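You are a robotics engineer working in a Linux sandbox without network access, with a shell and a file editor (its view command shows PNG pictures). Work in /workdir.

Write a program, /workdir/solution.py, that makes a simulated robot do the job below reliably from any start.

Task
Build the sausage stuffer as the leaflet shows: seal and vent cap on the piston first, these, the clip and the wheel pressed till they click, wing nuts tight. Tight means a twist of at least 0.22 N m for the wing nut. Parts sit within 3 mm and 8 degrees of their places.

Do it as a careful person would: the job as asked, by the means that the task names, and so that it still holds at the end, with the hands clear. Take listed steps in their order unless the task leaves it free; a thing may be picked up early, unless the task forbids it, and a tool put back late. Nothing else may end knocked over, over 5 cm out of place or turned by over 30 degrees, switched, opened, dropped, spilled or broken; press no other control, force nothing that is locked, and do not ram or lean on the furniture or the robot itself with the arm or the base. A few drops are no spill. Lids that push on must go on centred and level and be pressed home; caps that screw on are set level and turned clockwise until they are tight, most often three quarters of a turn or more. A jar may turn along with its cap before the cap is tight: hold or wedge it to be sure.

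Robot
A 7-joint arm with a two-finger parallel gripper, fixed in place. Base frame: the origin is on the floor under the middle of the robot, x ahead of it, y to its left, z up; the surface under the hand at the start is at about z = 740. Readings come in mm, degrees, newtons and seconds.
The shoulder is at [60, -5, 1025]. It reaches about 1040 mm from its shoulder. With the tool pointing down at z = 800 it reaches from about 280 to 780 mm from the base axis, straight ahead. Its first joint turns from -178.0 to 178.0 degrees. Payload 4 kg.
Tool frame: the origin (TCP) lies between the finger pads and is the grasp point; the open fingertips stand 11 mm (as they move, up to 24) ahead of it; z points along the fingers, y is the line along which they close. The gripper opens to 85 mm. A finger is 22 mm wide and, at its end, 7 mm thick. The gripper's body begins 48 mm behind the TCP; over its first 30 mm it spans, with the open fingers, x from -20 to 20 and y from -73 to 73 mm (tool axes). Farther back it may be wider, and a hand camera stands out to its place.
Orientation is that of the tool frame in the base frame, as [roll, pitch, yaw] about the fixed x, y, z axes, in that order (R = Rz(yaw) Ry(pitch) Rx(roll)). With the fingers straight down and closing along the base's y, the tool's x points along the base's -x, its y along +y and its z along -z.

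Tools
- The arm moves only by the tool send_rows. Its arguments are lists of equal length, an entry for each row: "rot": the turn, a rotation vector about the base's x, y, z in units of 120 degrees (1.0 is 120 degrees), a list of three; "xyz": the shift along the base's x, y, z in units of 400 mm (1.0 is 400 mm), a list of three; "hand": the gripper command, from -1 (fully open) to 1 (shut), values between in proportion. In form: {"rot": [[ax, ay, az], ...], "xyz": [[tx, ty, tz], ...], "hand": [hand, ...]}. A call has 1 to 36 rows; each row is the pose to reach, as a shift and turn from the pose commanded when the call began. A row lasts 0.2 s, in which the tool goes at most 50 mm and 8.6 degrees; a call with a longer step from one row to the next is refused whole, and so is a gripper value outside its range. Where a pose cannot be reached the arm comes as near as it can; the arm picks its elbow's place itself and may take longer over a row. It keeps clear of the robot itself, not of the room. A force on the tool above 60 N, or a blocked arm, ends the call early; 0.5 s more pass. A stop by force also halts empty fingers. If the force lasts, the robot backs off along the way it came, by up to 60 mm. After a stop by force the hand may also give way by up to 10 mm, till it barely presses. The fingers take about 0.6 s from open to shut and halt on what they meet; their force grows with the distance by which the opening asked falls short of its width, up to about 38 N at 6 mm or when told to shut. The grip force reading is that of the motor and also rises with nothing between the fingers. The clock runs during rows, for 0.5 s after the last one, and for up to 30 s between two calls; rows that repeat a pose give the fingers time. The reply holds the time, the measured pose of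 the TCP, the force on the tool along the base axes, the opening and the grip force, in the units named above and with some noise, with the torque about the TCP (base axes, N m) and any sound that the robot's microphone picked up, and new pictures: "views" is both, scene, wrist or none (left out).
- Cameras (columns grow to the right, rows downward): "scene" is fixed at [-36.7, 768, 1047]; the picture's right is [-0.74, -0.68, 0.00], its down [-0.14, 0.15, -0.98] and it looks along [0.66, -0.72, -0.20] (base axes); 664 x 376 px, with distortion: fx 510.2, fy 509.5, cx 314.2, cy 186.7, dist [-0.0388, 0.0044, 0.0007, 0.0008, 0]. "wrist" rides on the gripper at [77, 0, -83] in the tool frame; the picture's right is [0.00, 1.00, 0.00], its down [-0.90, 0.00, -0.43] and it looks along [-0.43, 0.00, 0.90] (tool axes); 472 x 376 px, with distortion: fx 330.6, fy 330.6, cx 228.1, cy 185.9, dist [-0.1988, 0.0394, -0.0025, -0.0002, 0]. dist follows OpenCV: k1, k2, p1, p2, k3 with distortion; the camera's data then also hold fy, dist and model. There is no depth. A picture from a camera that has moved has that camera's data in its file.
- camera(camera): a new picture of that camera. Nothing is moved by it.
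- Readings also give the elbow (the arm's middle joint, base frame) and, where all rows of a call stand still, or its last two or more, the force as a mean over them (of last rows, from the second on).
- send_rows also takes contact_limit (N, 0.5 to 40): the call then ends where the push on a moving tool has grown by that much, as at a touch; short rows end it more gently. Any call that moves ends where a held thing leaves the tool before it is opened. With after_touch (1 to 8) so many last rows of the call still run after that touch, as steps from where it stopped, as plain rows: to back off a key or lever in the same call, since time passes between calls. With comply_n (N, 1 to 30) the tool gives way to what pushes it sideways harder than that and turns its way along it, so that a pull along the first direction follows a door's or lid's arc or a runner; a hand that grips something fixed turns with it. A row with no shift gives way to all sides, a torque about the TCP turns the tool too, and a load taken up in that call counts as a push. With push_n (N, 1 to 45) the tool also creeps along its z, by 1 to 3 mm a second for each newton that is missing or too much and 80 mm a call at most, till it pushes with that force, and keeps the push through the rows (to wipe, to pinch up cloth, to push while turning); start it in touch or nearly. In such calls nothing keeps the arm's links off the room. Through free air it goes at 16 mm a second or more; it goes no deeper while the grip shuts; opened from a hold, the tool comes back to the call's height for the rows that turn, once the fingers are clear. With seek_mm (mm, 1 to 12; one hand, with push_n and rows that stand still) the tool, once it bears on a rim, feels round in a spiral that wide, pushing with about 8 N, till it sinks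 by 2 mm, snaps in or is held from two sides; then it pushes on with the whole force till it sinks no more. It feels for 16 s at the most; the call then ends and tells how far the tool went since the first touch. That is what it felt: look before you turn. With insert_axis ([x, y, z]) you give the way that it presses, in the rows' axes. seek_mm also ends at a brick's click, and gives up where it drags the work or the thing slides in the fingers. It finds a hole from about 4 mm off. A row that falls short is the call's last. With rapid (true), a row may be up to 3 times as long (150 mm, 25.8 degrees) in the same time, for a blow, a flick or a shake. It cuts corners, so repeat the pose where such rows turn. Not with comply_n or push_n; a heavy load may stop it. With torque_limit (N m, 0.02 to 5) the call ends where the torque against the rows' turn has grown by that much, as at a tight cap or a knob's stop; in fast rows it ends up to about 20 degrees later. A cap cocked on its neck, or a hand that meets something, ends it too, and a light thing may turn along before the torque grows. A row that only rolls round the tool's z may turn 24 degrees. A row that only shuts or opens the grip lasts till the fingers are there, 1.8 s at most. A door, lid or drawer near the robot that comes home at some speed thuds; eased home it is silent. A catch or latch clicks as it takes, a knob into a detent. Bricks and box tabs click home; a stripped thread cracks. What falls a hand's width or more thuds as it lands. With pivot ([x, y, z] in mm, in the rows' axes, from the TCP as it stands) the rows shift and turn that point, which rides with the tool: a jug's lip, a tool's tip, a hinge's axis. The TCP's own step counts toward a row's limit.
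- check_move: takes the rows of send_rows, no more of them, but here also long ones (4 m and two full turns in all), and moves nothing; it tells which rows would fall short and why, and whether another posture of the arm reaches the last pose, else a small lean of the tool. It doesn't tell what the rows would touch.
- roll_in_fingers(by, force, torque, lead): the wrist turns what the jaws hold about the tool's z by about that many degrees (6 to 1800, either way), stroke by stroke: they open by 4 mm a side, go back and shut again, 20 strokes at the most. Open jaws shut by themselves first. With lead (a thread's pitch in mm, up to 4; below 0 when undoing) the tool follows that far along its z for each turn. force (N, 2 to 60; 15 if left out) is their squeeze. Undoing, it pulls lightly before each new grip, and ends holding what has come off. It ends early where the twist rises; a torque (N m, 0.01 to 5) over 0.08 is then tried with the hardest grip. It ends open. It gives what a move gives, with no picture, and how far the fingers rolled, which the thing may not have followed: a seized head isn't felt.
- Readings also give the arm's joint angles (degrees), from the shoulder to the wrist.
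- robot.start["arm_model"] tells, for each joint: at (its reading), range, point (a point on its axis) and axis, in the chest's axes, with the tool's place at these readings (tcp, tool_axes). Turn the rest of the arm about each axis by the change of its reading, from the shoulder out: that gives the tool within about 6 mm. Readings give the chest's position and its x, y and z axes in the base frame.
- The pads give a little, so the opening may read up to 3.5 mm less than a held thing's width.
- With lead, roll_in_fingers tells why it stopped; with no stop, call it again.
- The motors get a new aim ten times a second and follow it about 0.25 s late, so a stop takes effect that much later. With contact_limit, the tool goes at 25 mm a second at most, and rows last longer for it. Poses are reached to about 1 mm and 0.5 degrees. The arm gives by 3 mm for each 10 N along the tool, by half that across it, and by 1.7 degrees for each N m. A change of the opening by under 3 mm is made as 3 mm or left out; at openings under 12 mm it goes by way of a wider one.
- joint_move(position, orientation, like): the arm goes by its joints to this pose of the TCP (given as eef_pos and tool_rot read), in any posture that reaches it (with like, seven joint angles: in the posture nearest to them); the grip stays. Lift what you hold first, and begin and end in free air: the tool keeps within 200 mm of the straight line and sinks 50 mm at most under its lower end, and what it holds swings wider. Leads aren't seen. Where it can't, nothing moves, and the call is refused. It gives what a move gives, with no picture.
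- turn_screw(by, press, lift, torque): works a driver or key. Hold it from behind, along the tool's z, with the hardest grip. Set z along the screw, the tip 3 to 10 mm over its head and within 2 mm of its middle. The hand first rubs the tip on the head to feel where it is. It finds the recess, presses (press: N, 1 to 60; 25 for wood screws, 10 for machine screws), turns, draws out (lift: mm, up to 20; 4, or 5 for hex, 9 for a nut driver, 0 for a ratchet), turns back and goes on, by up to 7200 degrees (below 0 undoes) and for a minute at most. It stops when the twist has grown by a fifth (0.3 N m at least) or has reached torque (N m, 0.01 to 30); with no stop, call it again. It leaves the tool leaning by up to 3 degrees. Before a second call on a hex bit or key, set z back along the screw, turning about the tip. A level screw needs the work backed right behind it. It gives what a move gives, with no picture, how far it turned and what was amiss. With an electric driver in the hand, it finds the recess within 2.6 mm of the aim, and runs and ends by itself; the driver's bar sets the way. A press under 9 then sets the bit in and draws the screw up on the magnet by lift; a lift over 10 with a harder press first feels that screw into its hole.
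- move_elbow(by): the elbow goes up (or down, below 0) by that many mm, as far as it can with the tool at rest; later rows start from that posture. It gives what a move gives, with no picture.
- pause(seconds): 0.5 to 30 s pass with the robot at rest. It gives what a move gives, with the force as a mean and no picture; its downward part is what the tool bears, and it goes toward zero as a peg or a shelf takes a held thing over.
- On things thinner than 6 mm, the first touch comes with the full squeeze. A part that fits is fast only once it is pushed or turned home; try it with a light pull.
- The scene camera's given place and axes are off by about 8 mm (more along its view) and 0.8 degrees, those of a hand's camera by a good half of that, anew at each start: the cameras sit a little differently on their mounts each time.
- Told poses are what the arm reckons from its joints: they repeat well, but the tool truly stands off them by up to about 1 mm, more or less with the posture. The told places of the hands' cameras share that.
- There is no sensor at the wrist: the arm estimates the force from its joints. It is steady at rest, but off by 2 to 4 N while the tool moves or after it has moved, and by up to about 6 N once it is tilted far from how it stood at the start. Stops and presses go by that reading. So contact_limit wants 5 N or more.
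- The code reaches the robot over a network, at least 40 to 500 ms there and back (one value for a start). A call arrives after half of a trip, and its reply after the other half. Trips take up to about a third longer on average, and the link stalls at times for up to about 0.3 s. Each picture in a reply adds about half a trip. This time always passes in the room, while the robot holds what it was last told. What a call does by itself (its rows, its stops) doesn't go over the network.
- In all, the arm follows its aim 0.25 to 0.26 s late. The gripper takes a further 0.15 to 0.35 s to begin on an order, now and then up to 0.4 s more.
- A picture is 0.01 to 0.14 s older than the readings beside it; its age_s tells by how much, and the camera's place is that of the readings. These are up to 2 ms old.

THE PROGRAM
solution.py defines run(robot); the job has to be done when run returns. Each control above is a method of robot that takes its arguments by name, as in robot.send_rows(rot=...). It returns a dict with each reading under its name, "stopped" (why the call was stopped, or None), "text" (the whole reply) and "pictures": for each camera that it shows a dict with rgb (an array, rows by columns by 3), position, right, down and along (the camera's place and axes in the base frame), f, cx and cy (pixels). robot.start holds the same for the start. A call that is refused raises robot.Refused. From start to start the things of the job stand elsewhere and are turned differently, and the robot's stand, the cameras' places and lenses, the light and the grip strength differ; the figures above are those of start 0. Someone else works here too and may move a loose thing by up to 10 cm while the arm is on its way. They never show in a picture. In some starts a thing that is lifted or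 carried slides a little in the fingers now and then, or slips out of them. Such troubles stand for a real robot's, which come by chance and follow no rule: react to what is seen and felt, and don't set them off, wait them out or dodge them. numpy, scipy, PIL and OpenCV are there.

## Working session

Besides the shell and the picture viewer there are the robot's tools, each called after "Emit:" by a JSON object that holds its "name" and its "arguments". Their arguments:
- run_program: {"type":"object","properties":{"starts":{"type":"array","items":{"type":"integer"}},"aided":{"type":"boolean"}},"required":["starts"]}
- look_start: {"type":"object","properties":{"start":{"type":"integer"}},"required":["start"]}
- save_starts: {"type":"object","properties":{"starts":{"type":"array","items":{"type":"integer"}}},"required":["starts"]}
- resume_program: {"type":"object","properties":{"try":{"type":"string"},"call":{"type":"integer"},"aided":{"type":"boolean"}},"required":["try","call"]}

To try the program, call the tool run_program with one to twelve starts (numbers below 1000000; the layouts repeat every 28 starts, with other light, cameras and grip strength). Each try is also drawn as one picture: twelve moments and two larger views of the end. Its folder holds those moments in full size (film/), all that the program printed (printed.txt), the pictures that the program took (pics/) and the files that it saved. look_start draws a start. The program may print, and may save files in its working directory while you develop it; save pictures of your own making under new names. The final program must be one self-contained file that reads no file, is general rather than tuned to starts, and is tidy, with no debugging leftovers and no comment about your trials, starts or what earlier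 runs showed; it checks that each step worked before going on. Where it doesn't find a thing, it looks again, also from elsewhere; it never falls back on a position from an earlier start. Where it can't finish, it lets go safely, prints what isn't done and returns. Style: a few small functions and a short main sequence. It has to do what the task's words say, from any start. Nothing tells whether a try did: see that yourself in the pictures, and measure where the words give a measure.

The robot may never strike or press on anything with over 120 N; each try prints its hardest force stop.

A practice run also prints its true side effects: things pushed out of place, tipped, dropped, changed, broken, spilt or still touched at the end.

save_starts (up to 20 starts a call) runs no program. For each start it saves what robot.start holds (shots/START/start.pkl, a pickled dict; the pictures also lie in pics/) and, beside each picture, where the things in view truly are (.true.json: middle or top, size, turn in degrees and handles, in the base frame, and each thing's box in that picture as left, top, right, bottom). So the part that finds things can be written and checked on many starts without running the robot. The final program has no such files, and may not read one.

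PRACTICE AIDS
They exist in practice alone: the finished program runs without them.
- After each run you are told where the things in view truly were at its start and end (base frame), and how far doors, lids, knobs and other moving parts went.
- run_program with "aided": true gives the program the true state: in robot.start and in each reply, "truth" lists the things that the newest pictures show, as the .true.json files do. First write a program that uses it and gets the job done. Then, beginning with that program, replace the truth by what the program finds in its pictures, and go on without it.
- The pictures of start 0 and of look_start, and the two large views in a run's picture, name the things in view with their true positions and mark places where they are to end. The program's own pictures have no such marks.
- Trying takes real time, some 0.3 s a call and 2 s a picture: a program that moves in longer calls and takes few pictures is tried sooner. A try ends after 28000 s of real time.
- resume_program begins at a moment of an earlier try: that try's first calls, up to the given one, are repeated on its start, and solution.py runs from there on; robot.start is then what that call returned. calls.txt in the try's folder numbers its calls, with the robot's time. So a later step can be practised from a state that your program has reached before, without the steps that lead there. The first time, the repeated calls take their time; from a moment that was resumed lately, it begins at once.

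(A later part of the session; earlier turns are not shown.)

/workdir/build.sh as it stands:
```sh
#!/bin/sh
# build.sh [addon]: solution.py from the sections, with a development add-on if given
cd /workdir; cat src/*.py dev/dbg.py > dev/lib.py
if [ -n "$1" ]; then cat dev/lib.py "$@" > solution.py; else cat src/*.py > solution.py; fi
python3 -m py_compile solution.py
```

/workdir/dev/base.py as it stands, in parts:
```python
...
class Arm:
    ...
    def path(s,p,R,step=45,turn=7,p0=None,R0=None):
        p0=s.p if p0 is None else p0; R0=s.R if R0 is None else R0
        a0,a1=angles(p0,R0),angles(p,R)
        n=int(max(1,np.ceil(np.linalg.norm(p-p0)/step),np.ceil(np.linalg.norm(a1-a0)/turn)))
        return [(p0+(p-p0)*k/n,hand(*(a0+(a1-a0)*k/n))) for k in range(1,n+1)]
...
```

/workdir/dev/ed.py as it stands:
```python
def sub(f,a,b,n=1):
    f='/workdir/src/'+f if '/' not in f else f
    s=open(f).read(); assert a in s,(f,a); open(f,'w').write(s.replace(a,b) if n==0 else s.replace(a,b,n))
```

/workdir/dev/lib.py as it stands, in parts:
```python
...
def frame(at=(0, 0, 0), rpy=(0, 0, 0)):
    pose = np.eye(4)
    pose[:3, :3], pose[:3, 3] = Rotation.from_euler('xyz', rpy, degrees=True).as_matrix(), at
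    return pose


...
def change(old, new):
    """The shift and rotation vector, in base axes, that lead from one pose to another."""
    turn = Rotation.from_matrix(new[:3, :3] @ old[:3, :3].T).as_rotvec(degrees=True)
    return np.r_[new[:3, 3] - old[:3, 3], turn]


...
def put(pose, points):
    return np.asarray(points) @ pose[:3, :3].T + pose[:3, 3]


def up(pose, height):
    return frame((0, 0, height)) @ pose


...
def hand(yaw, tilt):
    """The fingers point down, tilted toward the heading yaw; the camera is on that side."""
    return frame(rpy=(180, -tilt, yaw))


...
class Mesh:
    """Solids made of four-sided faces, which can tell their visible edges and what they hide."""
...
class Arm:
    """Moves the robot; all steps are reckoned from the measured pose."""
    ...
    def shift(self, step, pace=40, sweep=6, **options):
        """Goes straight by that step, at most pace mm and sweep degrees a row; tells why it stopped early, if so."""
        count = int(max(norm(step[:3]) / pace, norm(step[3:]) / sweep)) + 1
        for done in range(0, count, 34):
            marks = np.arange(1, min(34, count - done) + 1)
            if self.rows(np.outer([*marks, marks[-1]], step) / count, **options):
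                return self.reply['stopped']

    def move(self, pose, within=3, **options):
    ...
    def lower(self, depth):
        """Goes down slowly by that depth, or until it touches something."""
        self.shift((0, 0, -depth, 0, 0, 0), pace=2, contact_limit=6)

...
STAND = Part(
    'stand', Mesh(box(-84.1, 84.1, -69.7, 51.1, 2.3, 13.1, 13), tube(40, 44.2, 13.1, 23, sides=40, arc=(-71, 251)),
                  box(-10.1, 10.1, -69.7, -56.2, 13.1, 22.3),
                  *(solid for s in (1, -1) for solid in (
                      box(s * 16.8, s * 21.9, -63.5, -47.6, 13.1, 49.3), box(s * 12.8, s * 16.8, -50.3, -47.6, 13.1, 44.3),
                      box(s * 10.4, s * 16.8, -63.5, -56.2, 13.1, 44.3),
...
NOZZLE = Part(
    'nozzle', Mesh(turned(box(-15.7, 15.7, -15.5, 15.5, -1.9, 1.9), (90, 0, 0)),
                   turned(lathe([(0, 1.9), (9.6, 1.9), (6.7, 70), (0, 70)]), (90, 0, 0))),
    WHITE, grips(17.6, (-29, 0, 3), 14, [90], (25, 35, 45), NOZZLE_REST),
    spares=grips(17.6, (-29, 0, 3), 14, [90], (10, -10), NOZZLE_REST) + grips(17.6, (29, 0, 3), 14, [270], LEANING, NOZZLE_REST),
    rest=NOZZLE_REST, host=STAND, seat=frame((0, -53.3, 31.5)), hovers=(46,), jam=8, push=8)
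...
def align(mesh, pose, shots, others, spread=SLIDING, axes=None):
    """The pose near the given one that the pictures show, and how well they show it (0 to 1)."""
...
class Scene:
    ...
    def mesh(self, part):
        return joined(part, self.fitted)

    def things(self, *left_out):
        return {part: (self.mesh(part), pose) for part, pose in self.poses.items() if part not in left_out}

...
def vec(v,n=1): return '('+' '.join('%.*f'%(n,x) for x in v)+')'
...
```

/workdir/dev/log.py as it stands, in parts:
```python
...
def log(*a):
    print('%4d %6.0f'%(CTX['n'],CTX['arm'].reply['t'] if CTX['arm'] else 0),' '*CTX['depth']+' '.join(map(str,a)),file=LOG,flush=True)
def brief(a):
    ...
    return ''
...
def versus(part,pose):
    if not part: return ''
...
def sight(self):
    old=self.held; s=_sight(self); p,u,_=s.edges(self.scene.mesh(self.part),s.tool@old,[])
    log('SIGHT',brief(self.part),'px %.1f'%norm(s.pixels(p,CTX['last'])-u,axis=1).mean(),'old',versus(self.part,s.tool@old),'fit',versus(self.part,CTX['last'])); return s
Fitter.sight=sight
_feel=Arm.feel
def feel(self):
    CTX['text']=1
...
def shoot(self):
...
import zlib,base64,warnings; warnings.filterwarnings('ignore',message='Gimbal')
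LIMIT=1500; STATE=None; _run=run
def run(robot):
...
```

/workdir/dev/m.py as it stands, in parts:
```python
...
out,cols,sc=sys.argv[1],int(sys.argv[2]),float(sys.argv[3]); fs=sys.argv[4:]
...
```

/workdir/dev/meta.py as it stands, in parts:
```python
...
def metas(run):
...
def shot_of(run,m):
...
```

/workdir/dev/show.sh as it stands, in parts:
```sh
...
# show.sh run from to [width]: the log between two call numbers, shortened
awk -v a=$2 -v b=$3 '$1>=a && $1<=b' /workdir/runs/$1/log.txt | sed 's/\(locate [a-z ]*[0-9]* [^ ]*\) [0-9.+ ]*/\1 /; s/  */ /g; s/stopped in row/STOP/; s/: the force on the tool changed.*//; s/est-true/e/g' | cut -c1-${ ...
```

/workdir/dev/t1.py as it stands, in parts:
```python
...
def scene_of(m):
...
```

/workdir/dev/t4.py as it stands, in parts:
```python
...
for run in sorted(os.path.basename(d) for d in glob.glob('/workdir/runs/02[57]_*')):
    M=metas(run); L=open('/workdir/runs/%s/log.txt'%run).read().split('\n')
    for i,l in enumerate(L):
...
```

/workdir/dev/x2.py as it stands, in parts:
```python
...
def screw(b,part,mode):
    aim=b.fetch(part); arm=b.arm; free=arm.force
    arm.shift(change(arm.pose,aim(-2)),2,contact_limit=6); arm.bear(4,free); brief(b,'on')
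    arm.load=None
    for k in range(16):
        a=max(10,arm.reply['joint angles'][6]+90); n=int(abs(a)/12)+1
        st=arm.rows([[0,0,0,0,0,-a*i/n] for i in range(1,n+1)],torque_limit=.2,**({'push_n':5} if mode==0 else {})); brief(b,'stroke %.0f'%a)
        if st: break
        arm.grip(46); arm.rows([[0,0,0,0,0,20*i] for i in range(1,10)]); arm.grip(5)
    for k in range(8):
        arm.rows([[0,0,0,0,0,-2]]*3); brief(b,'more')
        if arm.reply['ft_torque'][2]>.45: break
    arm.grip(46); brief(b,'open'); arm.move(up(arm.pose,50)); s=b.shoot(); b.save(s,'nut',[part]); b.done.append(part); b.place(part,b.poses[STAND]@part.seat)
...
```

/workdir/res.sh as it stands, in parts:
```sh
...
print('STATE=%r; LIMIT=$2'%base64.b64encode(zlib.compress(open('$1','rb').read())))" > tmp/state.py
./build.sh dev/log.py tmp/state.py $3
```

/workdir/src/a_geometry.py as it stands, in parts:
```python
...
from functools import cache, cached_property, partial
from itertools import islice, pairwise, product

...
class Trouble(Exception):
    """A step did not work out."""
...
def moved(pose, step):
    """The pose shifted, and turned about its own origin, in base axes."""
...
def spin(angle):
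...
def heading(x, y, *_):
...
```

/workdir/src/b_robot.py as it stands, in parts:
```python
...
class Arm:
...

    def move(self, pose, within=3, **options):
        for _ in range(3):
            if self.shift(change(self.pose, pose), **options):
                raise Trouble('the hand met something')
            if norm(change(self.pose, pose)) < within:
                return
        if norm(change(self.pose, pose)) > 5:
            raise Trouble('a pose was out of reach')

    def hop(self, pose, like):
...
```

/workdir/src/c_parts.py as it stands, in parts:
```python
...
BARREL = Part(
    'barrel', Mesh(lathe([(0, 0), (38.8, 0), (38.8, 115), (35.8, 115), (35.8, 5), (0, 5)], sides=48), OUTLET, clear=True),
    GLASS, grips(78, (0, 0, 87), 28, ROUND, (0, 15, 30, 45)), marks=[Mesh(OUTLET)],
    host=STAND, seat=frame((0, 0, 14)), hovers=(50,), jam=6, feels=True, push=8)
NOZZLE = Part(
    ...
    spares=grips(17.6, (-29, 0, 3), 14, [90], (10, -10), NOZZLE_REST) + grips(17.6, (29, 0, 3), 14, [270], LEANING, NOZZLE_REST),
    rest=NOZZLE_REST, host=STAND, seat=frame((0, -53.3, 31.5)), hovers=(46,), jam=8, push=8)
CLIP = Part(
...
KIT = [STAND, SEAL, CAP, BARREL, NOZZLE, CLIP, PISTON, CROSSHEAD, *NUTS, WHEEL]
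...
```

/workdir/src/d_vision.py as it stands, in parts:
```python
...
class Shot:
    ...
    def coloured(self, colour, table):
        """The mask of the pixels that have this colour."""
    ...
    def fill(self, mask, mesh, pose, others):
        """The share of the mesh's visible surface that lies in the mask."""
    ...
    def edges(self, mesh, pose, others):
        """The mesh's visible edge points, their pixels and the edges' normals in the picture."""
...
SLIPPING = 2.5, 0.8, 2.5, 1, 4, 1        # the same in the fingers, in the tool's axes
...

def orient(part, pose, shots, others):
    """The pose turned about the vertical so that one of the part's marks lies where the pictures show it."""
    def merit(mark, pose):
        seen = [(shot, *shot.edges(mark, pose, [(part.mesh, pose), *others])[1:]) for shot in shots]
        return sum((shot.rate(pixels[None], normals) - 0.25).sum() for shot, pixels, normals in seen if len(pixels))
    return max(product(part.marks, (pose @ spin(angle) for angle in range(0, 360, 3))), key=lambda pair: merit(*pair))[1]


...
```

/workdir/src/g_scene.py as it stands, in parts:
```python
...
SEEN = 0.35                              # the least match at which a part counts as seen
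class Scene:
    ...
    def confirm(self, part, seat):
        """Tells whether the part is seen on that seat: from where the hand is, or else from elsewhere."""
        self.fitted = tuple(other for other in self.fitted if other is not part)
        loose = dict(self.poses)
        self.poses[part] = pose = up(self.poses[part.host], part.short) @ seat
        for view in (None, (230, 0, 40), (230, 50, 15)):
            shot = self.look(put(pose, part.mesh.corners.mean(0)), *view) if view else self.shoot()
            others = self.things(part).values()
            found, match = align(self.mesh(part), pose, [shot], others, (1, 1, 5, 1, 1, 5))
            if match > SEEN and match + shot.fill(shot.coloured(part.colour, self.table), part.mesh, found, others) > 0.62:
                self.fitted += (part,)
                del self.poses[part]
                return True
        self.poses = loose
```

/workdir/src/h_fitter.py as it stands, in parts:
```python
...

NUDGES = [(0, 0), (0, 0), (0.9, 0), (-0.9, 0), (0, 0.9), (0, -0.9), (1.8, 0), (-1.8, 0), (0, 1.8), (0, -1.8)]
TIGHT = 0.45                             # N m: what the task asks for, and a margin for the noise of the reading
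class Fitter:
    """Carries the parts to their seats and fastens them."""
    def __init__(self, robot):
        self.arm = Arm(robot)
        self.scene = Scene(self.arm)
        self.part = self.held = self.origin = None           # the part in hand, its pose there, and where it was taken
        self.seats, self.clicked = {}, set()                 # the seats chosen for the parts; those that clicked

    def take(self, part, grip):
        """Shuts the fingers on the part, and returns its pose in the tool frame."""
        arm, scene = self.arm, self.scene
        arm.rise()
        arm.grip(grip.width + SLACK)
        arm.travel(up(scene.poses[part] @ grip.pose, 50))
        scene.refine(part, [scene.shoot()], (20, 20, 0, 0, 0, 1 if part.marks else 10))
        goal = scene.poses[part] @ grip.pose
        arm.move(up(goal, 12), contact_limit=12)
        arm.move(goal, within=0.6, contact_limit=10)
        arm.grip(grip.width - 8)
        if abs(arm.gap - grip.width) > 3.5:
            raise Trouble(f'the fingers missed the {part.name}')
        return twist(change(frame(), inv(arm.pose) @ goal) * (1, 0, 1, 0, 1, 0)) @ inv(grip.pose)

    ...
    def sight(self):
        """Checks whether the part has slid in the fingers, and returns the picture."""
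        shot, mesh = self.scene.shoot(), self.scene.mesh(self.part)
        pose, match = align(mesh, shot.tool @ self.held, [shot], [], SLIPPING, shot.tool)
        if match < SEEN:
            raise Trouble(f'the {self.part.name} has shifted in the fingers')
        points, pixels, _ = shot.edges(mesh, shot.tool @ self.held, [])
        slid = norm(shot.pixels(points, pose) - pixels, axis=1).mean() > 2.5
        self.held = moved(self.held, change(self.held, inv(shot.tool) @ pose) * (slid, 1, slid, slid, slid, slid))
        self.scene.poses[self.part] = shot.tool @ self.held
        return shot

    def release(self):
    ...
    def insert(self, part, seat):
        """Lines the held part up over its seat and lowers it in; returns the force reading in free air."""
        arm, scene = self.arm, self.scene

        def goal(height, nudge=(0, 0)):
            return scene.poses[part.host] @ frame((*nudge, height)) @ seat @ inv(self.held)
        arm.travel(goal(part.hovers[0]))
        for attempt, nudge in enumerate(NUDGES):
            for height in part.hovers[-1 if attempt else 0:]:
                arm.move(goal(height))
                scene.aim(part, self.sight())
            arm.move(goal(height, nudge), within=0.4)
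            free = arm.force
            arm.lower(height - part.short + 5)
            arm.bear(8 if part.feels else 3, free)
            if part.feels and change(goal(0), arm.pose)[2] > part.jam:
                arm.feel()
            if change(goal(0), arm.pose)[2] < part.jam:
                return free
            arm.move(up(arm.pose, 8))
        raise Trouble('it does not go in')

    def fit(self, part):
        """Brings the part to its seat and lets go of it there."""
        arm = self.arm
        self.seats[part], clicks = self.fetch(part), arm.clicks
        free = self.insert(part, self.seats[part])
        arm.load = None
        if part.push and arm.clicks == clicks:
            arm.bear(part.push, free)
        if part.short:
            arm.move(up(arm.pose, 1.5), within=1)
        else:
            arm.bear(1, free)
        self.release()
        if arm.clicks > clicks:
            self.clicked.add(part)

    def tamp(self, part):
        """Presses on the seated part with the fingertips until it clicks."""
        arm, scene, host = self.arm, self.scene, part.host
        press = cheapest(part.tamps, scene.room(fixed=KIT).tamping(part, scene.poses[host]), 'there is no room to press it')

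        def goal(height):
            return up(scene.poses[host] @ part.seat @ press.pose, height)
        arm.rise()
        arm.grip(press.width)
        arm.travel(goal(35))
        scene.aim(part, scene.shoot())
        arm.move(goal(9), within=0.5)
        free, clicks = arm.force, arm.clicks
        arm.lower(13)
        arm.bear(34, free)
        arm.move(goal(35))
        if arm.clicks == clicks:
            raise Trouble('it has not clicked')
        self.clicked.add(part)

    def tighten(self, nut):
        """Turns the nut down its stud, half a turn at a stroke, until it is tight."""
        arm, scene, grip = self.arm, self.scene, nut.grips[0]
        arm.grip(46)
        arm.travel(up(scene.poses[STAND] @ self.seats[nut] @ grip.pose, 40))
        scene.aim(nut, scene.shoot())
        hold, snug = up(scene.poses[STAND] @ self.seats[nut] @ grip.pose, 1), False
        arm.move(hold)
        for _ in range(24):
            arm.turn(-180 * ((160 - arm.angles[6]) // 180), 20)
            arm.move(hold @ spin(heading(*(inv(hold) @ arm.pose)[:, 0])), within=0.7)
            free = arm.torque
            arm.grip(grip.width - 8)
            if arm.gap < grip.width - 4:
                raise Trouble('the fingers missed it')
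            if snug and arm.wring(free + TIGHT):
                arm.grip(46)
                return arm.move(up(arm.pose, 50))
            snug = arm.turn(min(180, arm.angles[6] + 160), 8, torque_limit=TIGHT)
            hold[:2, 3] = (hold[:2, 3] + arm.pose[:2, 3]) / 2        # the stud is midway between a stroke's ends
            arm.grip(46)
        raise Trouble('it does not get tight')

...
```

```bash
cd /workdir; for d in runs/027_* runs/029_*; do grep -H -m1 "SIGHT barrel" $d/log.txt | sed 's/runs\///; s/\/log.txt//; s/  */ /g' | awk '{print $1,$2,$7,$14,$16}' | tr '\n' ';'; done; echo; cd dev; export OMP_NUM_THREADS=1 OPENBLAS_NUM_THREADS=1; cat > t3.py <<'E'
from t1 import *
import re
SLOT=Mesh(STAND.mesh.solids[2],*STAND.mesh.solids[3:6],*STAND.mesh.solids[7:10])
for run in sorted(os.path.basename(d) for d in glob.glob('/workdir/runs/02[79]_*')):
    M=metas(run)
    L=open('/workdir/runs/%s/log.txt'%run).read().split('\n')
    for i,l in enumerate(L):
        if 'insert nozzle' not in l: continue
        m=next(m for m in M if m['n']>int(l[:4]))
        part=NOZZLE; s=shot_of(run,m); sc=scene_of(m); old=s.tool@m['held']; sc.poses[part]=old
        oth=list(sc.things(STAND).values())
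        B,mb=align(STAND.mesh,sc.poses[STAND],[s],oth,(3,3,0,0,0,.5))
        C,mc=align(SLOT,B,[s],oth,(1.9,1.9,0,0,0,0))
        p,mm=align(part.mesh,old,[s],[],(2.5,1,2.5,1,4,1),s.tool)
        stop=next(l for l in L[i:] if ' . [' in l); v=np.array(re.search(r'\[(.*?)\]',stop)[1].replace('|','').split(),float); T=frame(v[:3],v[3:])
        f=lambda S,P:put(inv(S@part.seat)@T@inv(s.tool)@P,(0,0,-15.5))
        k=f(B,old); print(run,m['n'],'z %.0f'%k[2],'kin/own',vec(k[:2],2),'fit/own',vec(f(B,p)[:2],2),'fit/slot',vec(f(C,p)[:2],2),'yaw %.1f'%change(C,T@inv(s.tool)@p)[5],'HIT' if k[2]>0 else '')
E
python3 t3.py; cd ..; python3 dev/m.py tmp/a.png 2 0.9 runs/029_start12/v0348_barrel.jpg runs/029_start22/v0331_stand.jpg
```

```text
027_start10: 311 1.0 -84/-85 0;027_start13: 425 0.7 -84/-83 0;027_start15: 336 1.1 -89/-87 0;027_start2: 320 1.4 -89/-89 1;027_start3: 266 1.2 -89/-89 0;027_start6: 324 1.2 -115/-115 0;027_start7: 337 1.7 -106/-106 0;027_start8: 323 0.6 -97/-97 0;029_start12: 348 1.8 -68/-63 1;029_start14: 293 1.1 -70/-70 0;029_start16: 362 1.3 -88/-89 0;029_start17: 281 0.9 -89/-90 0;029_start18: 319 1.5 -89/-86 0;029_start19: 400 2.1 -80/-81 1;029_start20: 314 0.4 -74/-74 0;029_start21: 399 1.9 -81/-80 0;029_start22: 301 1.3 -89/-93 0;029_start5: 388 1.5 -64/-64 0;029_start6: 323 1.3 -114/-115 0;029_start9: 389 1.1 -89/-89 0;
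027_start10 341 z 18 kin/own (0.40 0.84) fit/own (1.03 0.96) fit/slot (0.98 0.85) yaw -1.2 HIT
027_start13 451 z -15 kin/own (0.19 0.80) fit/own (0.35 0.94) fit/slot (0.68 0.89) yaw 0.5 
027_start15 365 z 13 kin/own (-1.03 -0.44) fit/own (-0.93 0.23) fit/slot (-1.07 -0.07) yaw 0.6 HIT
027_start2 348 z 18 kin/own (-0.22 1.24) fit/own (-1.19 1.56) fit/slot (-1.29 1.45) yaw 0.6 HIT
027_start2 393 z 18 kin/own (0.30 -0.32) fit/own (-0.40 -0.45) fit/slot (-0.47 -0.59) yaw 0.2 HIT
027_start3 295 z -15 kin/own (-0.88 -0.06) fit/own (-0.67 0.03) fit/slot (-0.62 -0.26) yaw -0.3 
027_start6 354 z 18 kin/own (-0.30 0.39) fit/own (-0.85 0.66) fit/slot (-1.29 0.63) yaw 0.0 HIT
027_start6 401 z 17 kin/own (-0.94 -0.23) fit/own (-1.85 0.43) fit/slot (-2.34 0.48) yaw 0.4 HIT
027_start6 444 z 18 kin/own (-1.16 0.17) fit/own (-1.63 0.24) fit/slot (-1.82 0.13) yaw 0.1 HIT
027_start6 490 z 18 kin/own (-0.90 0.29) fit/own (-1.81 0.73) fit/slot (-2.33 0.58) yaw 0.3 HIT
027_start6 534 z 16 kin/own (-0.57 -1.37) fit/own (-1.41 -0.82) fit/slot (-1.47 -1.44) yaw -0.4 HIT
027_start7 366 z -16 kin/own (-0.06 0.12) fit/own (-0.84 0.53) fit/slot (-1.08 0.24) yaw 0.6 
027_start8 352 z -16 kin/own (-0.80 0.49) fit/own (-0.63 0.88) fit/slot (-0.75 0.78) yaw -0.2 
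029_start12 390 z -15 kin/own (-0.17 0.83) fit/own (-0.02 0.96) fit/slot (0.12 1.01) yaw -0.2 
029_start14 323 z -16 kin/own (-0.74 -0.05) fit/own (-0.91 -0.20) fit/slot (-1.03 -0.21) yaw 0.0 
029_start16 394 z -16 kin/own (0.48 0.32) fit/own (0.44 0.25) fit/slot (0.42 0.20) yaw -0.1 
029_start17 310 z -16 kin/own (-0.06 0.31) fit/own (-0.09 0.49) fit/slot (-0.05 0.63) yaw -0.4 
029_start18 349 z -16 kin/own (-0.09 0.66) fit/own (0.22 0.85) fit/slot (-0.08 0.87) yaw -0.1 
029_start19 430 z 18 kin/own (-0.16 -0.24) fit/own (-0.81 0.57) fit/slot (-0.70 0.23) yaw 0.3 HIT
029_start19 478 z 19 kin/own (0.40 0.41) fit/own (-0.19 0.76) fit/slot (-0.24 0.75) yaw 0.1 HIT
029_start20 341 z -15 kin/own (0.36 0.50) fit/own (0.11 0.99) fit/slot (0.11 1.06) yaw 0.3 
029_start21 430 z -16 kin/own (1.00 0.22) fit/own (-0.49 0.56) fit/slot (-0.29 0.39) yaw 0.1 
029_start22 331 z 12 kin/own (-0.68 0.18) fit/own (-0.66 0.75) fit/slot (-0.53 0.34) yaw -0.5 HIT
029_start22 374 z 18 kin/own (0.59 -0.02) fit/own (0.94 0.35) fit/slot (0.85 0.16) yaw 0.1 HIT
029_start5 417 z -16 kin/own (0.03 0.72) fit/own (0.49 0.66) fit/slot (0.22 0.69) yaw -0.1 
029_start6 351 z -16 kin/own (0.19 0.06) fit/own (-0.27 0.59) fit/slot (-0.76 0.66) yaw -0.3 
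029_start9 420 z -16 kin/own (0.17 0.23) fit/own (0.08 1.10) fit/slot (0.24 0.94) yaw -0.0 
```

View /workdir/tmp/a.png

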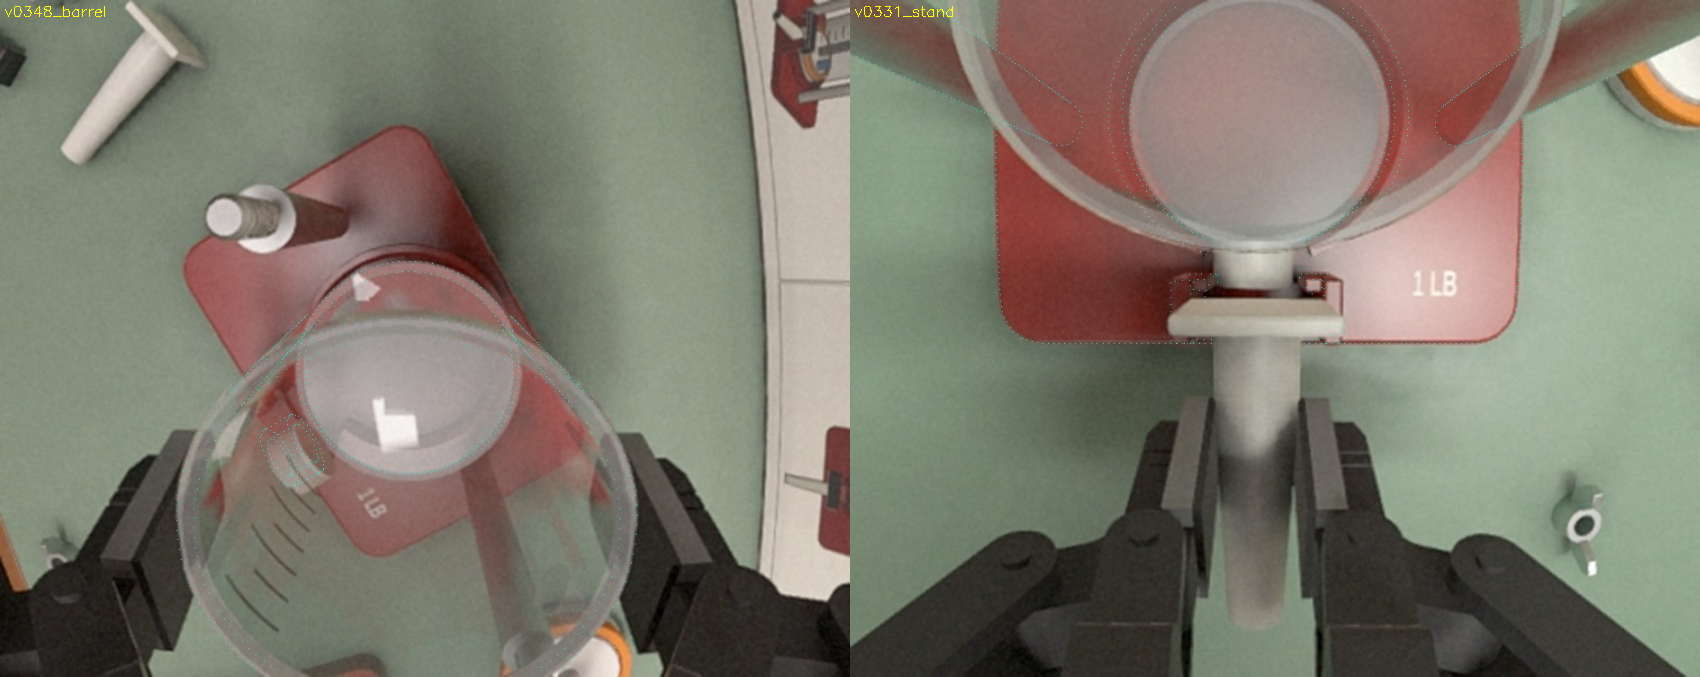

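```bash
cd /workdir; cat > dev/drift.py <<'E'


def run(robot):
    arm=Arm(robot); rng=np.random.default_rng(1); R={}
    for k in range(14):
        a=rng.uniform(5,35); r=rng.uniform(480,620)
        G=frame((60+r*np.cos(np.radians(a)),r*np.sin(np.radians(a)),985))@hand(rng.uniform(-25,15),17)
        for mode in 'ABC':
            arm.move(frame((*rng.normal(0,15,2),40))@G); G2=frame((*rng.normal(0,.7,2),0))@G
            arm.move(up(G,12))
            if mode=='A':
                arm.move(up(G2,12),within=.4); e0=change(up(G2,12),arm.pose); arm.lower(12)
            elif mode=='B':
                for h in (9,6,3): arm.shift(change(arm.pose,up(G2,h)))
                e0=change(up(G2,3),arm.pose); arm.lower(3)
            else:
                for h in (7,2): arm.shift(change(arm.pose,up(G2,h)),pace=2)
                e0=change(up(G2,2),arm.pose); arm.lower(2)
            e1=change(G2,arm.pose); arm.lower(5); e2=change(up(G2,-5),arm.pose); arm.lower(15); e3=change(up(G2,-20),arm.pose)
            R.setdefault(mode,[]).append([e0,e1,e2,e3])
    for m,v in R.items():
        v=np.array(v); print(m,*[vec(np.sqrt((v[:,k]**2).mean(0)),2) for k in range(4)],sep='\n  '); print('  mean',vec(v[:,1].mean(0),2))
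E
./build.sh dev/drift.py
```

```text
(no output)
```

Emit:
{"name": "run_program", "arguments": {"starts": [0], "aided": true}}

```text
start 0: the program ran to its end; ended at 449 s after 315 calls; force stops 0; side effects: none; picture: runs/030_start0/film.png
truly, at the start (base frame, mm): stuffer stand middle [606.0, 194.0, 824.0], turned -89.0 degrees; stuffer barrel middle [619.0, 444.0, 797.0], turned 85.0 degrees; stuffing nozzle middle [432.0, 255.0, 751.0], turned -78.0 degrees; stuffer piston middle [647.0, 24.0, 822.0], turned -140.0 degrees; stuffer crosshead middle [460.0, -1.0, 751.0], turned -132.0 degrees; nozzle clip middle [374.0, 342.0, 748.0], turned 55.0 degrees; piston seal middle [530.0, 352.0, 745.0], turned -66.0 degrees; vent cap middle [535.0, -75.0, 746.0], turned -151.0 degrees; wing nut middle [432.0, 155.0, 750.0], turned 88.0 degrees; wing nut middle [376.0, 202.0, 750.0], turned -103.0 degrees; hand wheel middle [567.0, -19.0, 752.0], turned 125.0 degrees; yellow sprouting tier middle [466.0, -240.0, 761.0], turned 61.0 degrees; orange sprouting tier middle [641.0, -264.0, 761.0], turned 11.0 degrees; siphon cap middle [488.0, -378.0, 751.0], turned -89.0 degrees; wooden lid knob middle [418.0, -394.0, 754.0], turned -89.0 degrees
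truly, at the end (base frame, mm): stuffer stand middle [606.0, 194.0, 824.0], turned -89.0 degrees; stuffer barrel middle [619.0, 444.0, 797.0], turned 85.0 degrees; stuffing nozzle middle [432.0, 255.0, 751.0], turned -78.0 degrees; stuffer piston middle [647.0, 24.0, 822.0], turned -140.0 degrees; stuffer crosshead middle [460.0, -1.0, 751.0], turned -132.0 degrees; nozzle clip middle [374.0, 342.0, 748.0], turned 55.0 degrees; piston seal middle [530.0, 352.0, 745.0], turned -66.0 degrees; vent cap middle [535.0, -75.0, 746.0], turned -151.0 degrees; wing nut middle [432.0, 155.0, 750.0], turned 88.0 degrees; wing nut middle [376.0, 202.0, 750.0], turned -103.0 degrees; hand wheel middle [567.0, -19.0, 752.0], turned 125.0 degrees; leaflet middle [853.0, 197.0, 873.0], turned -89.0 degrees; orange sprouting tier middle [641.0, -264.0, 761.0], turned 11.0 degrees; yellow sprouting tier middle [466.0, -240.0, 761.0], turned 61.0 degrees
A
  (0.30 0.36 0.41 0.17 0.25 0.21)
  (0.34 0.34 0.34 0.17 0.24 0.21)
  (0.34 0.34 0.36 0.17 0.24 0.21)
  (0.37 0.44 0.26 0.16 0.24 0.21)
  mean (0.04 0.11 -0.11 0.01 -0.01 0.02)
B
  (0.39 0.44 0.58 0.23 0.22 0.18)
  (0.37 0.44 0.49 0.22 0.21 0.18)
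  (0.28 0.48 0.50 0.22 0.21 0.18)
  (0.35 0.49 0.38 0.22 0.21 0.21)
  mean (-0.05 -0.15 -0.25 0.06 -0.06 0.02)
C
  (0.36 0.43 0.53 0.15 0.21 0.13)
  (0.42 0.45 0.57 0.14 0.19 0.16)
  (0.36 0.42 0.48 0.14 0.20 0.16)
  (0.44 0.44 0.50 0.14 0.21 0.16)
  mean (0.19 0.22 -0.29 0.05 -0.03 0.05)
```

```bash
cd /workdir; cat > dev/drift.py <<'E'


def run(robot):
    arm=Arm(robot); rng=np.random.default_rng(1); R={}
    for k in range(12):
        a=rng.uniform(5,35); r=rng.uniform(480,620)
        G=frame((60+r*np.cos(np.radians(a)),r*np.sin(np.radians(a)),985))@hand(rng.uniform(-25,15),17)
        for mode,(gain,rot) in dict(A=(1,1),B=(.6,.6),C=(1,0),D=(.6,0)).items():
            arm.move(frame((*rng.normal(0,15,2),40))@G); G2=frame((*rng.normal(0,.7,2),0))@G
            arm.move(G); E=[]
            for i in range(7):
                step=change(arm.pose,G2)*(np.repeat((gain,rot),3) if i else 1); old=arm.pose
                arm.shift(step); E.append(norm(change(arm.pose,G2)[:2]))
                if k==0 and mode in 'AC': print(mode,vec(step,2),vec(change(old,arm.pose),2))
            arm.lower(12); E.append(norm(change(arm.pose,G2)[:2]))
            R.setdefault(mode,[]).append(E)
    for m,v in R.items(): print(m,vec(np.sqrt((np.array(v)**2).mean(0)),2),'best so far',vec(np.minimum.accumulate(v,1).mean(0),2))
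E
./build.sh dev/drift.py
```

```text
(no output)
```

Emit:
{"name": "run_program", "arguments": {"starts": [0], "aided": true}}

```text
start 0: the program ran to its end; ended at 572 s after 480 calls; force stops 0; side effects: none; picture: runs/031_start0/film.png
truly, at the start (base frame, mm): stuffer stand middle [606.0, 194.0, 824.0], turned -89.0 degrees; stuffer barrel middle [619.0, 444.0, 797.0], turned 85.0 degrees; stuffing nozzle middle [432.0, 255.0, 751.0], turned -78.0 degrees; stuffer piston middle [647.0, 24.0, 822.0], turned -140.0 degrees; stuffer crosshead middle [460.0, -1.0, 751.0], turned -132.0 degrees; nozzle clip middle [374.0, 342.0, 748.0], turned 55.0 degrees; piston seal middle [530.0, 352.0, 745.0], turned -66.0 degrees; vent cap middle [535.0, -75.0, 746.0], turned -151.0 degrees; wing nut middle [432.0, 155.0, 750.0], turned 88.0 degrees; wing nut middle [376.0, 202.0, 750.0], turned -103.0 degrees; hand wheel middle [567.0, -19.0, 752.0], turned 125.0 degrees; yellow sprouting tier middle [466.0, -240.0, 761.0], turned 61.0 degrees; orange sprouting tier middle [641.0, -264.0, 761.0], turned 11.0 degrees; siphon cap middle [488.0, -378.0, 751.0], turned -89.0 degrees; wooden lid knob middle [418.0, -394.0, 754.0], turned -89.0 degrees
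truly, at the end (base frame, mm): stuffer stand middle [606.0, 194.0, 824.0], turned -89.0 degrees; stuffer barrel middle [619.0, 444.0, 797.0], turned 85.0 degrees; stuffing nozzle middle [432.0, 255.0, 751.0], turned -78.0 degrees; stuffer piston middle [647.0, 24.0, 822.0], turned -140.0 degrees; stuffer crosshead middle [460.0, -1.0, 751.0], turned -132.0 degrees; nozzle clip middle [374.0, 342.0, 748.0], turned 55.0 degrees; piston seal middle [530.0, 352.0, 745.0], turned -66.0 degrees; vent cap middle [535.0, -75.0, 746.0], turned -151.0 degrees; wing nut middle [432.0, 155.0, 750.0], turned 88.0 degrees; wing nut middle [376.0, 202.0, 750.0], turned -103.0 degrees; hand wheel middle [567.0, -19.0, 752.0], turned 125.0 degrees; leaflet middle [853.0, 197.0, 873.0], turned -89.0 degrees
A (-0.70 0.17 0.00 -0.15 0.16 0.11) (-1.70 0.50 0.30 0.00 0.00 0.00)
A (1.00 -0.33 -0.30 -0.15 0.16 0.11) (1.10 -0.30 -0.30 -0.35 0.44 0.05)
A (-0.10 -0.03 0.00 0.21 -0.28 0.05) (0.10 -0.10 0.30 0.35 -0.44 -0.05)
A (-0.20 0.07 -0.30 -0.15 0.16 0.11) (-0.60 0.60 -0.30 -0.24 0.19 0.41)
A (0.40 -0.53 0.00 0.09 -0.03 -0.30) (0.70 -0.90 -0.60 -0.00 0.00 -0.10)
A (-0.30 0.37 0.60 0.09 -0.03 -0.20) (-0.60 0.70 1.00 0.00 0.00 -0.50)
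A (0.30 -0.33 -0.40 0.09 -0.03 0.30) (0.70 -0.90 -1.00 0.00 0.00 0.00)
C (-0.23 0.00 0.20 0.18 -0.06 0.02) (0.00 -0.20 -0.10 0.39 -0.35 0.05)
C (-0.23 0.20 0.30 -0.00 0.00 -0.00) (0.00 0.00 0.10 0.00 0.00 0.00)
C (-0.23 0.20 0.20 -0.00 0.00 -0.00) (-0.70 0.70 1.20 0.00 0.00 0.00)
C (0.47 -0.50 -1.00 -0.00 0.00 -0.00) (0.90 -0.80 -1.20 0.00 0.00 0.00)
C (-0.43 0.30 0.20 -0.00 0.00 -0.00) (0.00 0.00 0.10 0.00 0.00 0.00)
C (-0.43 0.30 0.10 -0.00 0.00 -0.00) (-1.00 0.80 0.20 0.00 0.00 0.00)
C (0.57 -0.50 -0.10 -0.00 0.00 -0.00) (1.10 -0.60 0.20 0.00 0.00 0.00)
A (0.52 0.48 0.71 0.46 0.57 0.58 0.51 0.59) best so far (0.46 0.33 0.31 0.28 0.26 0.24 0.20 0.20)
B (0.65 0.50 0.54 0.58 0.55 0.61 0.53 0.51) best so far (0.60 0.43 0.41 0.39 0.35 0.34 0.32 0.29)
C (0.71 0.63 0.63 0.74 0.58 0.64 0.55 0.54) best so far (0.66 0.43 0.38 0.38 0.37 0.36 0.36 0.33)
D (0.54 0.55 0.60 0.49 0.52 0.59 0.57 0.48) best so far (0.51 0.50 0.45 0.38 0.34 0.33 0.33 0.28)
```

```bash
cd /workdir/dev; cat > /tmp/e.py <<'E'
from ed import sub
sub('a_geometry.py',"from itertools import islice, pairwise, product","from itertools import cycle, islice, pairwise, product")
sub('b_robot.py',"""    def move(self, pose, within=3, **options):
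        for _ in range(3):
            if self.shift(change(self.pose, pose), **options):
                raise Trouble('the hand met something')
            if norm(change(self.pose, pose)) < within:
                return
        if norm(change(self.pose, pose)) > 5:
            raise Trouble('a pose was out of reach')
""","""    def move(self, pose, **options):
        for _ in range(3):
            if self.shift(change(self.pose, pose), **options):
                raise Trouble('the hand met something')
            if norm(change(self.pose, pose)) < 3:
                return
        if norm(change(self.pose, pose)) > 5:
            raise Trouble('a pose was out of reach')

    def settle(self, pose, point=(0, 0, 0), **options):
        \"\"\"Moves to the pose again and again, as the joints stick a little, until that point of the tool is just there.\"\"\"
        for tolerance in np.linspace(0.25, 0.7, 10):
            self.move(pose, **options)
            if norm((put(self.pose, point) - put(pose, point)) * (1, 1, 0.4)) < tolerance:
                return
""")
sub('c_parts.py',"hovers=(50,), jam=6,","hovers=(50,), jam=4,")
sub('c_parts.py',"hovers=(46,), jam=8,","hovers=(46, 37), jam=8,")
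sub('d_vision.py',"def orient(part, pose, shots, others):","def orient(part, pose, shots, others, angles=range(0, 360, 3)):")
sub('d_vision.py',"for angle in range(0, 360, 3))), key","for angle in angles)), key")
sub('g_scene.py',"""            if match > SEEN and match + shot.fill(shot.coloured(part.colour, self.table), part.mesh, found, others) > 0.62:
""","""            fill = 0 if part.mesh.clear else shot.fill(shot.coloured(part.colour, self.table), part.mesh, found, others)
            if match > SEEN and match + fill > 0.58:
""")
sub('h_fitter.py',"NUDGES = [(0, 0), (0, 0), (0.9, 0), (-0.9, 0), (0, 0.9), (0, -0.9), (1.8, 0), (-1.8, 0), (0, 1.8), (0, -1.8)]",
 "NUDGES = [(0, 0), (0, 0), (0.7, 0), (-0.7, 0), (0, 0.7), (0, -0.7), (1.5, 0), (-1.5, 0), (0, 1.5), (0, -1.5)]")
sub('h_fitter.py',"""        self.seats, self.clicked = {}, set()                 # the seats chosen for the parts; those that clicked
""","""        self.seats, self.clicked = {}, set()                 # the seats chosen for the parts; those that clicked
        self.nudges = {part: cycle(NUDGES) for part in KIT}
""")
sub('h_fitter.py',"arm.move(goal, within=0.6, contact_limit=10)","arm.settle(goal, contact_limit=10)")
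sub('h_fitter.py',"""        shot, mesh = self.scene.shoot(), self.scene.mesh(self.part)
        pose, match = align(mesh, shot.tool @ self.held, [shot], [], SLIPPING, shot.tool)
        if match < SEEN:
            raise Trouble(f'the {self.part.name} has shifted in the fingers')
        points, pixels, _ = shot.edges(mesh, shot.tool @ self.held, [])
        slid = norm(shot.pixels(points, pose) - pixels, axis=1).mean() > 2.5
        self.held = moved(self.held, change(self.held, inv(shot.tool) @ pose) * (slid, 1, slid, slid, slid, slid))
""","""        shot, mesh = self.scene.shoot(), self.scene.mesh(self.part)
        pose, match = align(mesh, shot.tool @ self.held, [shot], [], SLIPPING, shot.tool)
        points, pixels, _ = shot.edges(mesh, shot.tool @ self.held, [])
        slid = norm(shot.pixels(points, pose) - pixels, axis=1).mean() > 2.5
        if match < (0.45 if slid else 0.25):
            raise Trouble(f'the {self.part.name} has shifted in the fingers')
        self.held = moved(self.held, change(self.held, inv(shot.tool) @ pose) * (slid, 1, slid, slid, slid, slid))
        if self.part is BARREL:
            self.held = self.held @ inv(pose) @ orient(BARREL, pose, [shot], [], sorted(np.arange(-12, 12.1, 0.5), key=abs))
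""")
sub('h_fitter.py',"for attempt, nudge in enumerate(NUDGES):","for attempt, nudge in zip(range(8), self.nudges[part]):")
sub('h_fitter.py',"arm.move(goal(height, nudge), within=0.4)","arm.settle(goal(height, nudge), self.held[:3, 3])")
sub('h_fitter.py',"arm.move(up(arm.pose, 1.5), within=1)","arm.move(up(arm.pose, 1.5))")
sub('h_fitter.py',"arm.move(goal(9), within=0.5)","arm.settle(goal(9))")
sub('h_fitter.py',"arm.move(hold @ spin(heading(*(inv(hold) @ arm.pose)[:, 0])), within=0.7)","arm.move(hold @ spin(heading(*(inv(hold) @ arm.pose)[:, 0])))")
sub('i_main.py',"range(7)","range(8)")
E
PYTHONPATH=. python3 /tmp/e.py; cd ..; python3 - <<'E'
s=open('dev/log.py').read()
s=s.replace("_feel=Arm.feel\n","""_insert=Fitter.insert
def insert(self,part,seat):
    r=_insert(self,part,seat); log('IN',brief(part),vec(change(self.scene.poses[part.host]@seat@inv(self.held),self.arm.pose))); return r
Fitter.insert=insert
_feel=Arm.feel
""").replace("'fit',versus(self.part,CTX['last'])); return s","'fit',versus(self.part,s.tool@self.held)); return s").replace("LIMIT=1500","LIMIT=2500")
open('dev/log.py','w').write(s)
E
./build.sh dev/log.py; cd dev; export OMP_NUM_THREADS=1 OPENBLAS_NUM_THREADS=1; cat > t5.py <<'E'
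from t1 import *
for run in sorted(os.path.basename(d) for d in glob.glob('/workdir/runs/02[79]_*')):
    for m in metas(run):
        if m['part']!=3: continue
        s=shot_of(run,m); pose,mm=align(BARREL.mesh,s.tool@m['held'],[s],[],SLIPPING,s.tool)
        o=orient(BARREL,pose,[s],[],sorted(np.arange(-12,12.1,.5),key=abs))
        t=[t for t in m['truth'] if t['name']=='stuffer barrel'][0]['yaw']
        print('%.1f>%.1f'%(heading(*pose[:,0])-t,heading(*o[:,0])-t),end='  ')
E
python3 t5.py
```

```text
0.9>-8.6  -0.9>0.1  -0.9>-0.4  -0.2>0.3  -0.4>-0.9  0.6>1.1  0.1>1.1  0.4>-11.6  -4.5>1.0  -5.4>1.1  -0.0>0.5  0.7>1.2  0.5>1.0  -3.2>1.3  1.1>-1.4  0.1>0.1  -0.6>1.9  4.5>-0.0  0.2>0.2  1.0>1.0  0.2>0.7  
```

```bash
cd /workdir; ls; cat build.sh; wc -l src/*.py; cat dev/t5.py
```

```text
__pycache__
build.sh
dev
embed.sh
old
pics
res.sh
runs
shots
solution.py
src
start0
tmp
#!/bin/sh
# build.sh [addon]: solution.py from the sections, with a development add-on if given
cd /workdir; cat src/*.py dev/dbg.py > dev/lib.py
if [ -n "$1" ]; then cat dev/lib.py "$@" > solution.py; else cat src/*.py > solution.py; fi
python3 -m py_compile solution.py
  148 src/a_geometry.py
  185 src/b_robot.py
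  126 src/c_parts.py
  168 src/d_vision.py
   61 src/e_search.py
   99 src/f_plan.py
  144 src/g_scene.py
  244 src/h_fitter.py
   26 src/i_main.py
 1201 total
from t1 import *
for run in sorted(os.path.basename(d) for d in glob.glob('/workdir/runs/02[79]_*')):
    for m in metas(run):
        if m['part']!=3: continue
        s=shot_of(run,m); pose,mm=align(BARREL.mesh,s.tool@m['held'],[s],[],SLIPPING,s.tool)
        o=orient(BARREL,pose,[s],[],sorted(np.arange(-12,12.1,.5),key=abs))
        t=[t for t in m['truth'] if t['name']=='stuffer barrel'][0]['yaw']
        print('%.1f>%.1f'%(heading(*pose[:,0])-t,heading(*o[:,0])-t),end='  ')
```

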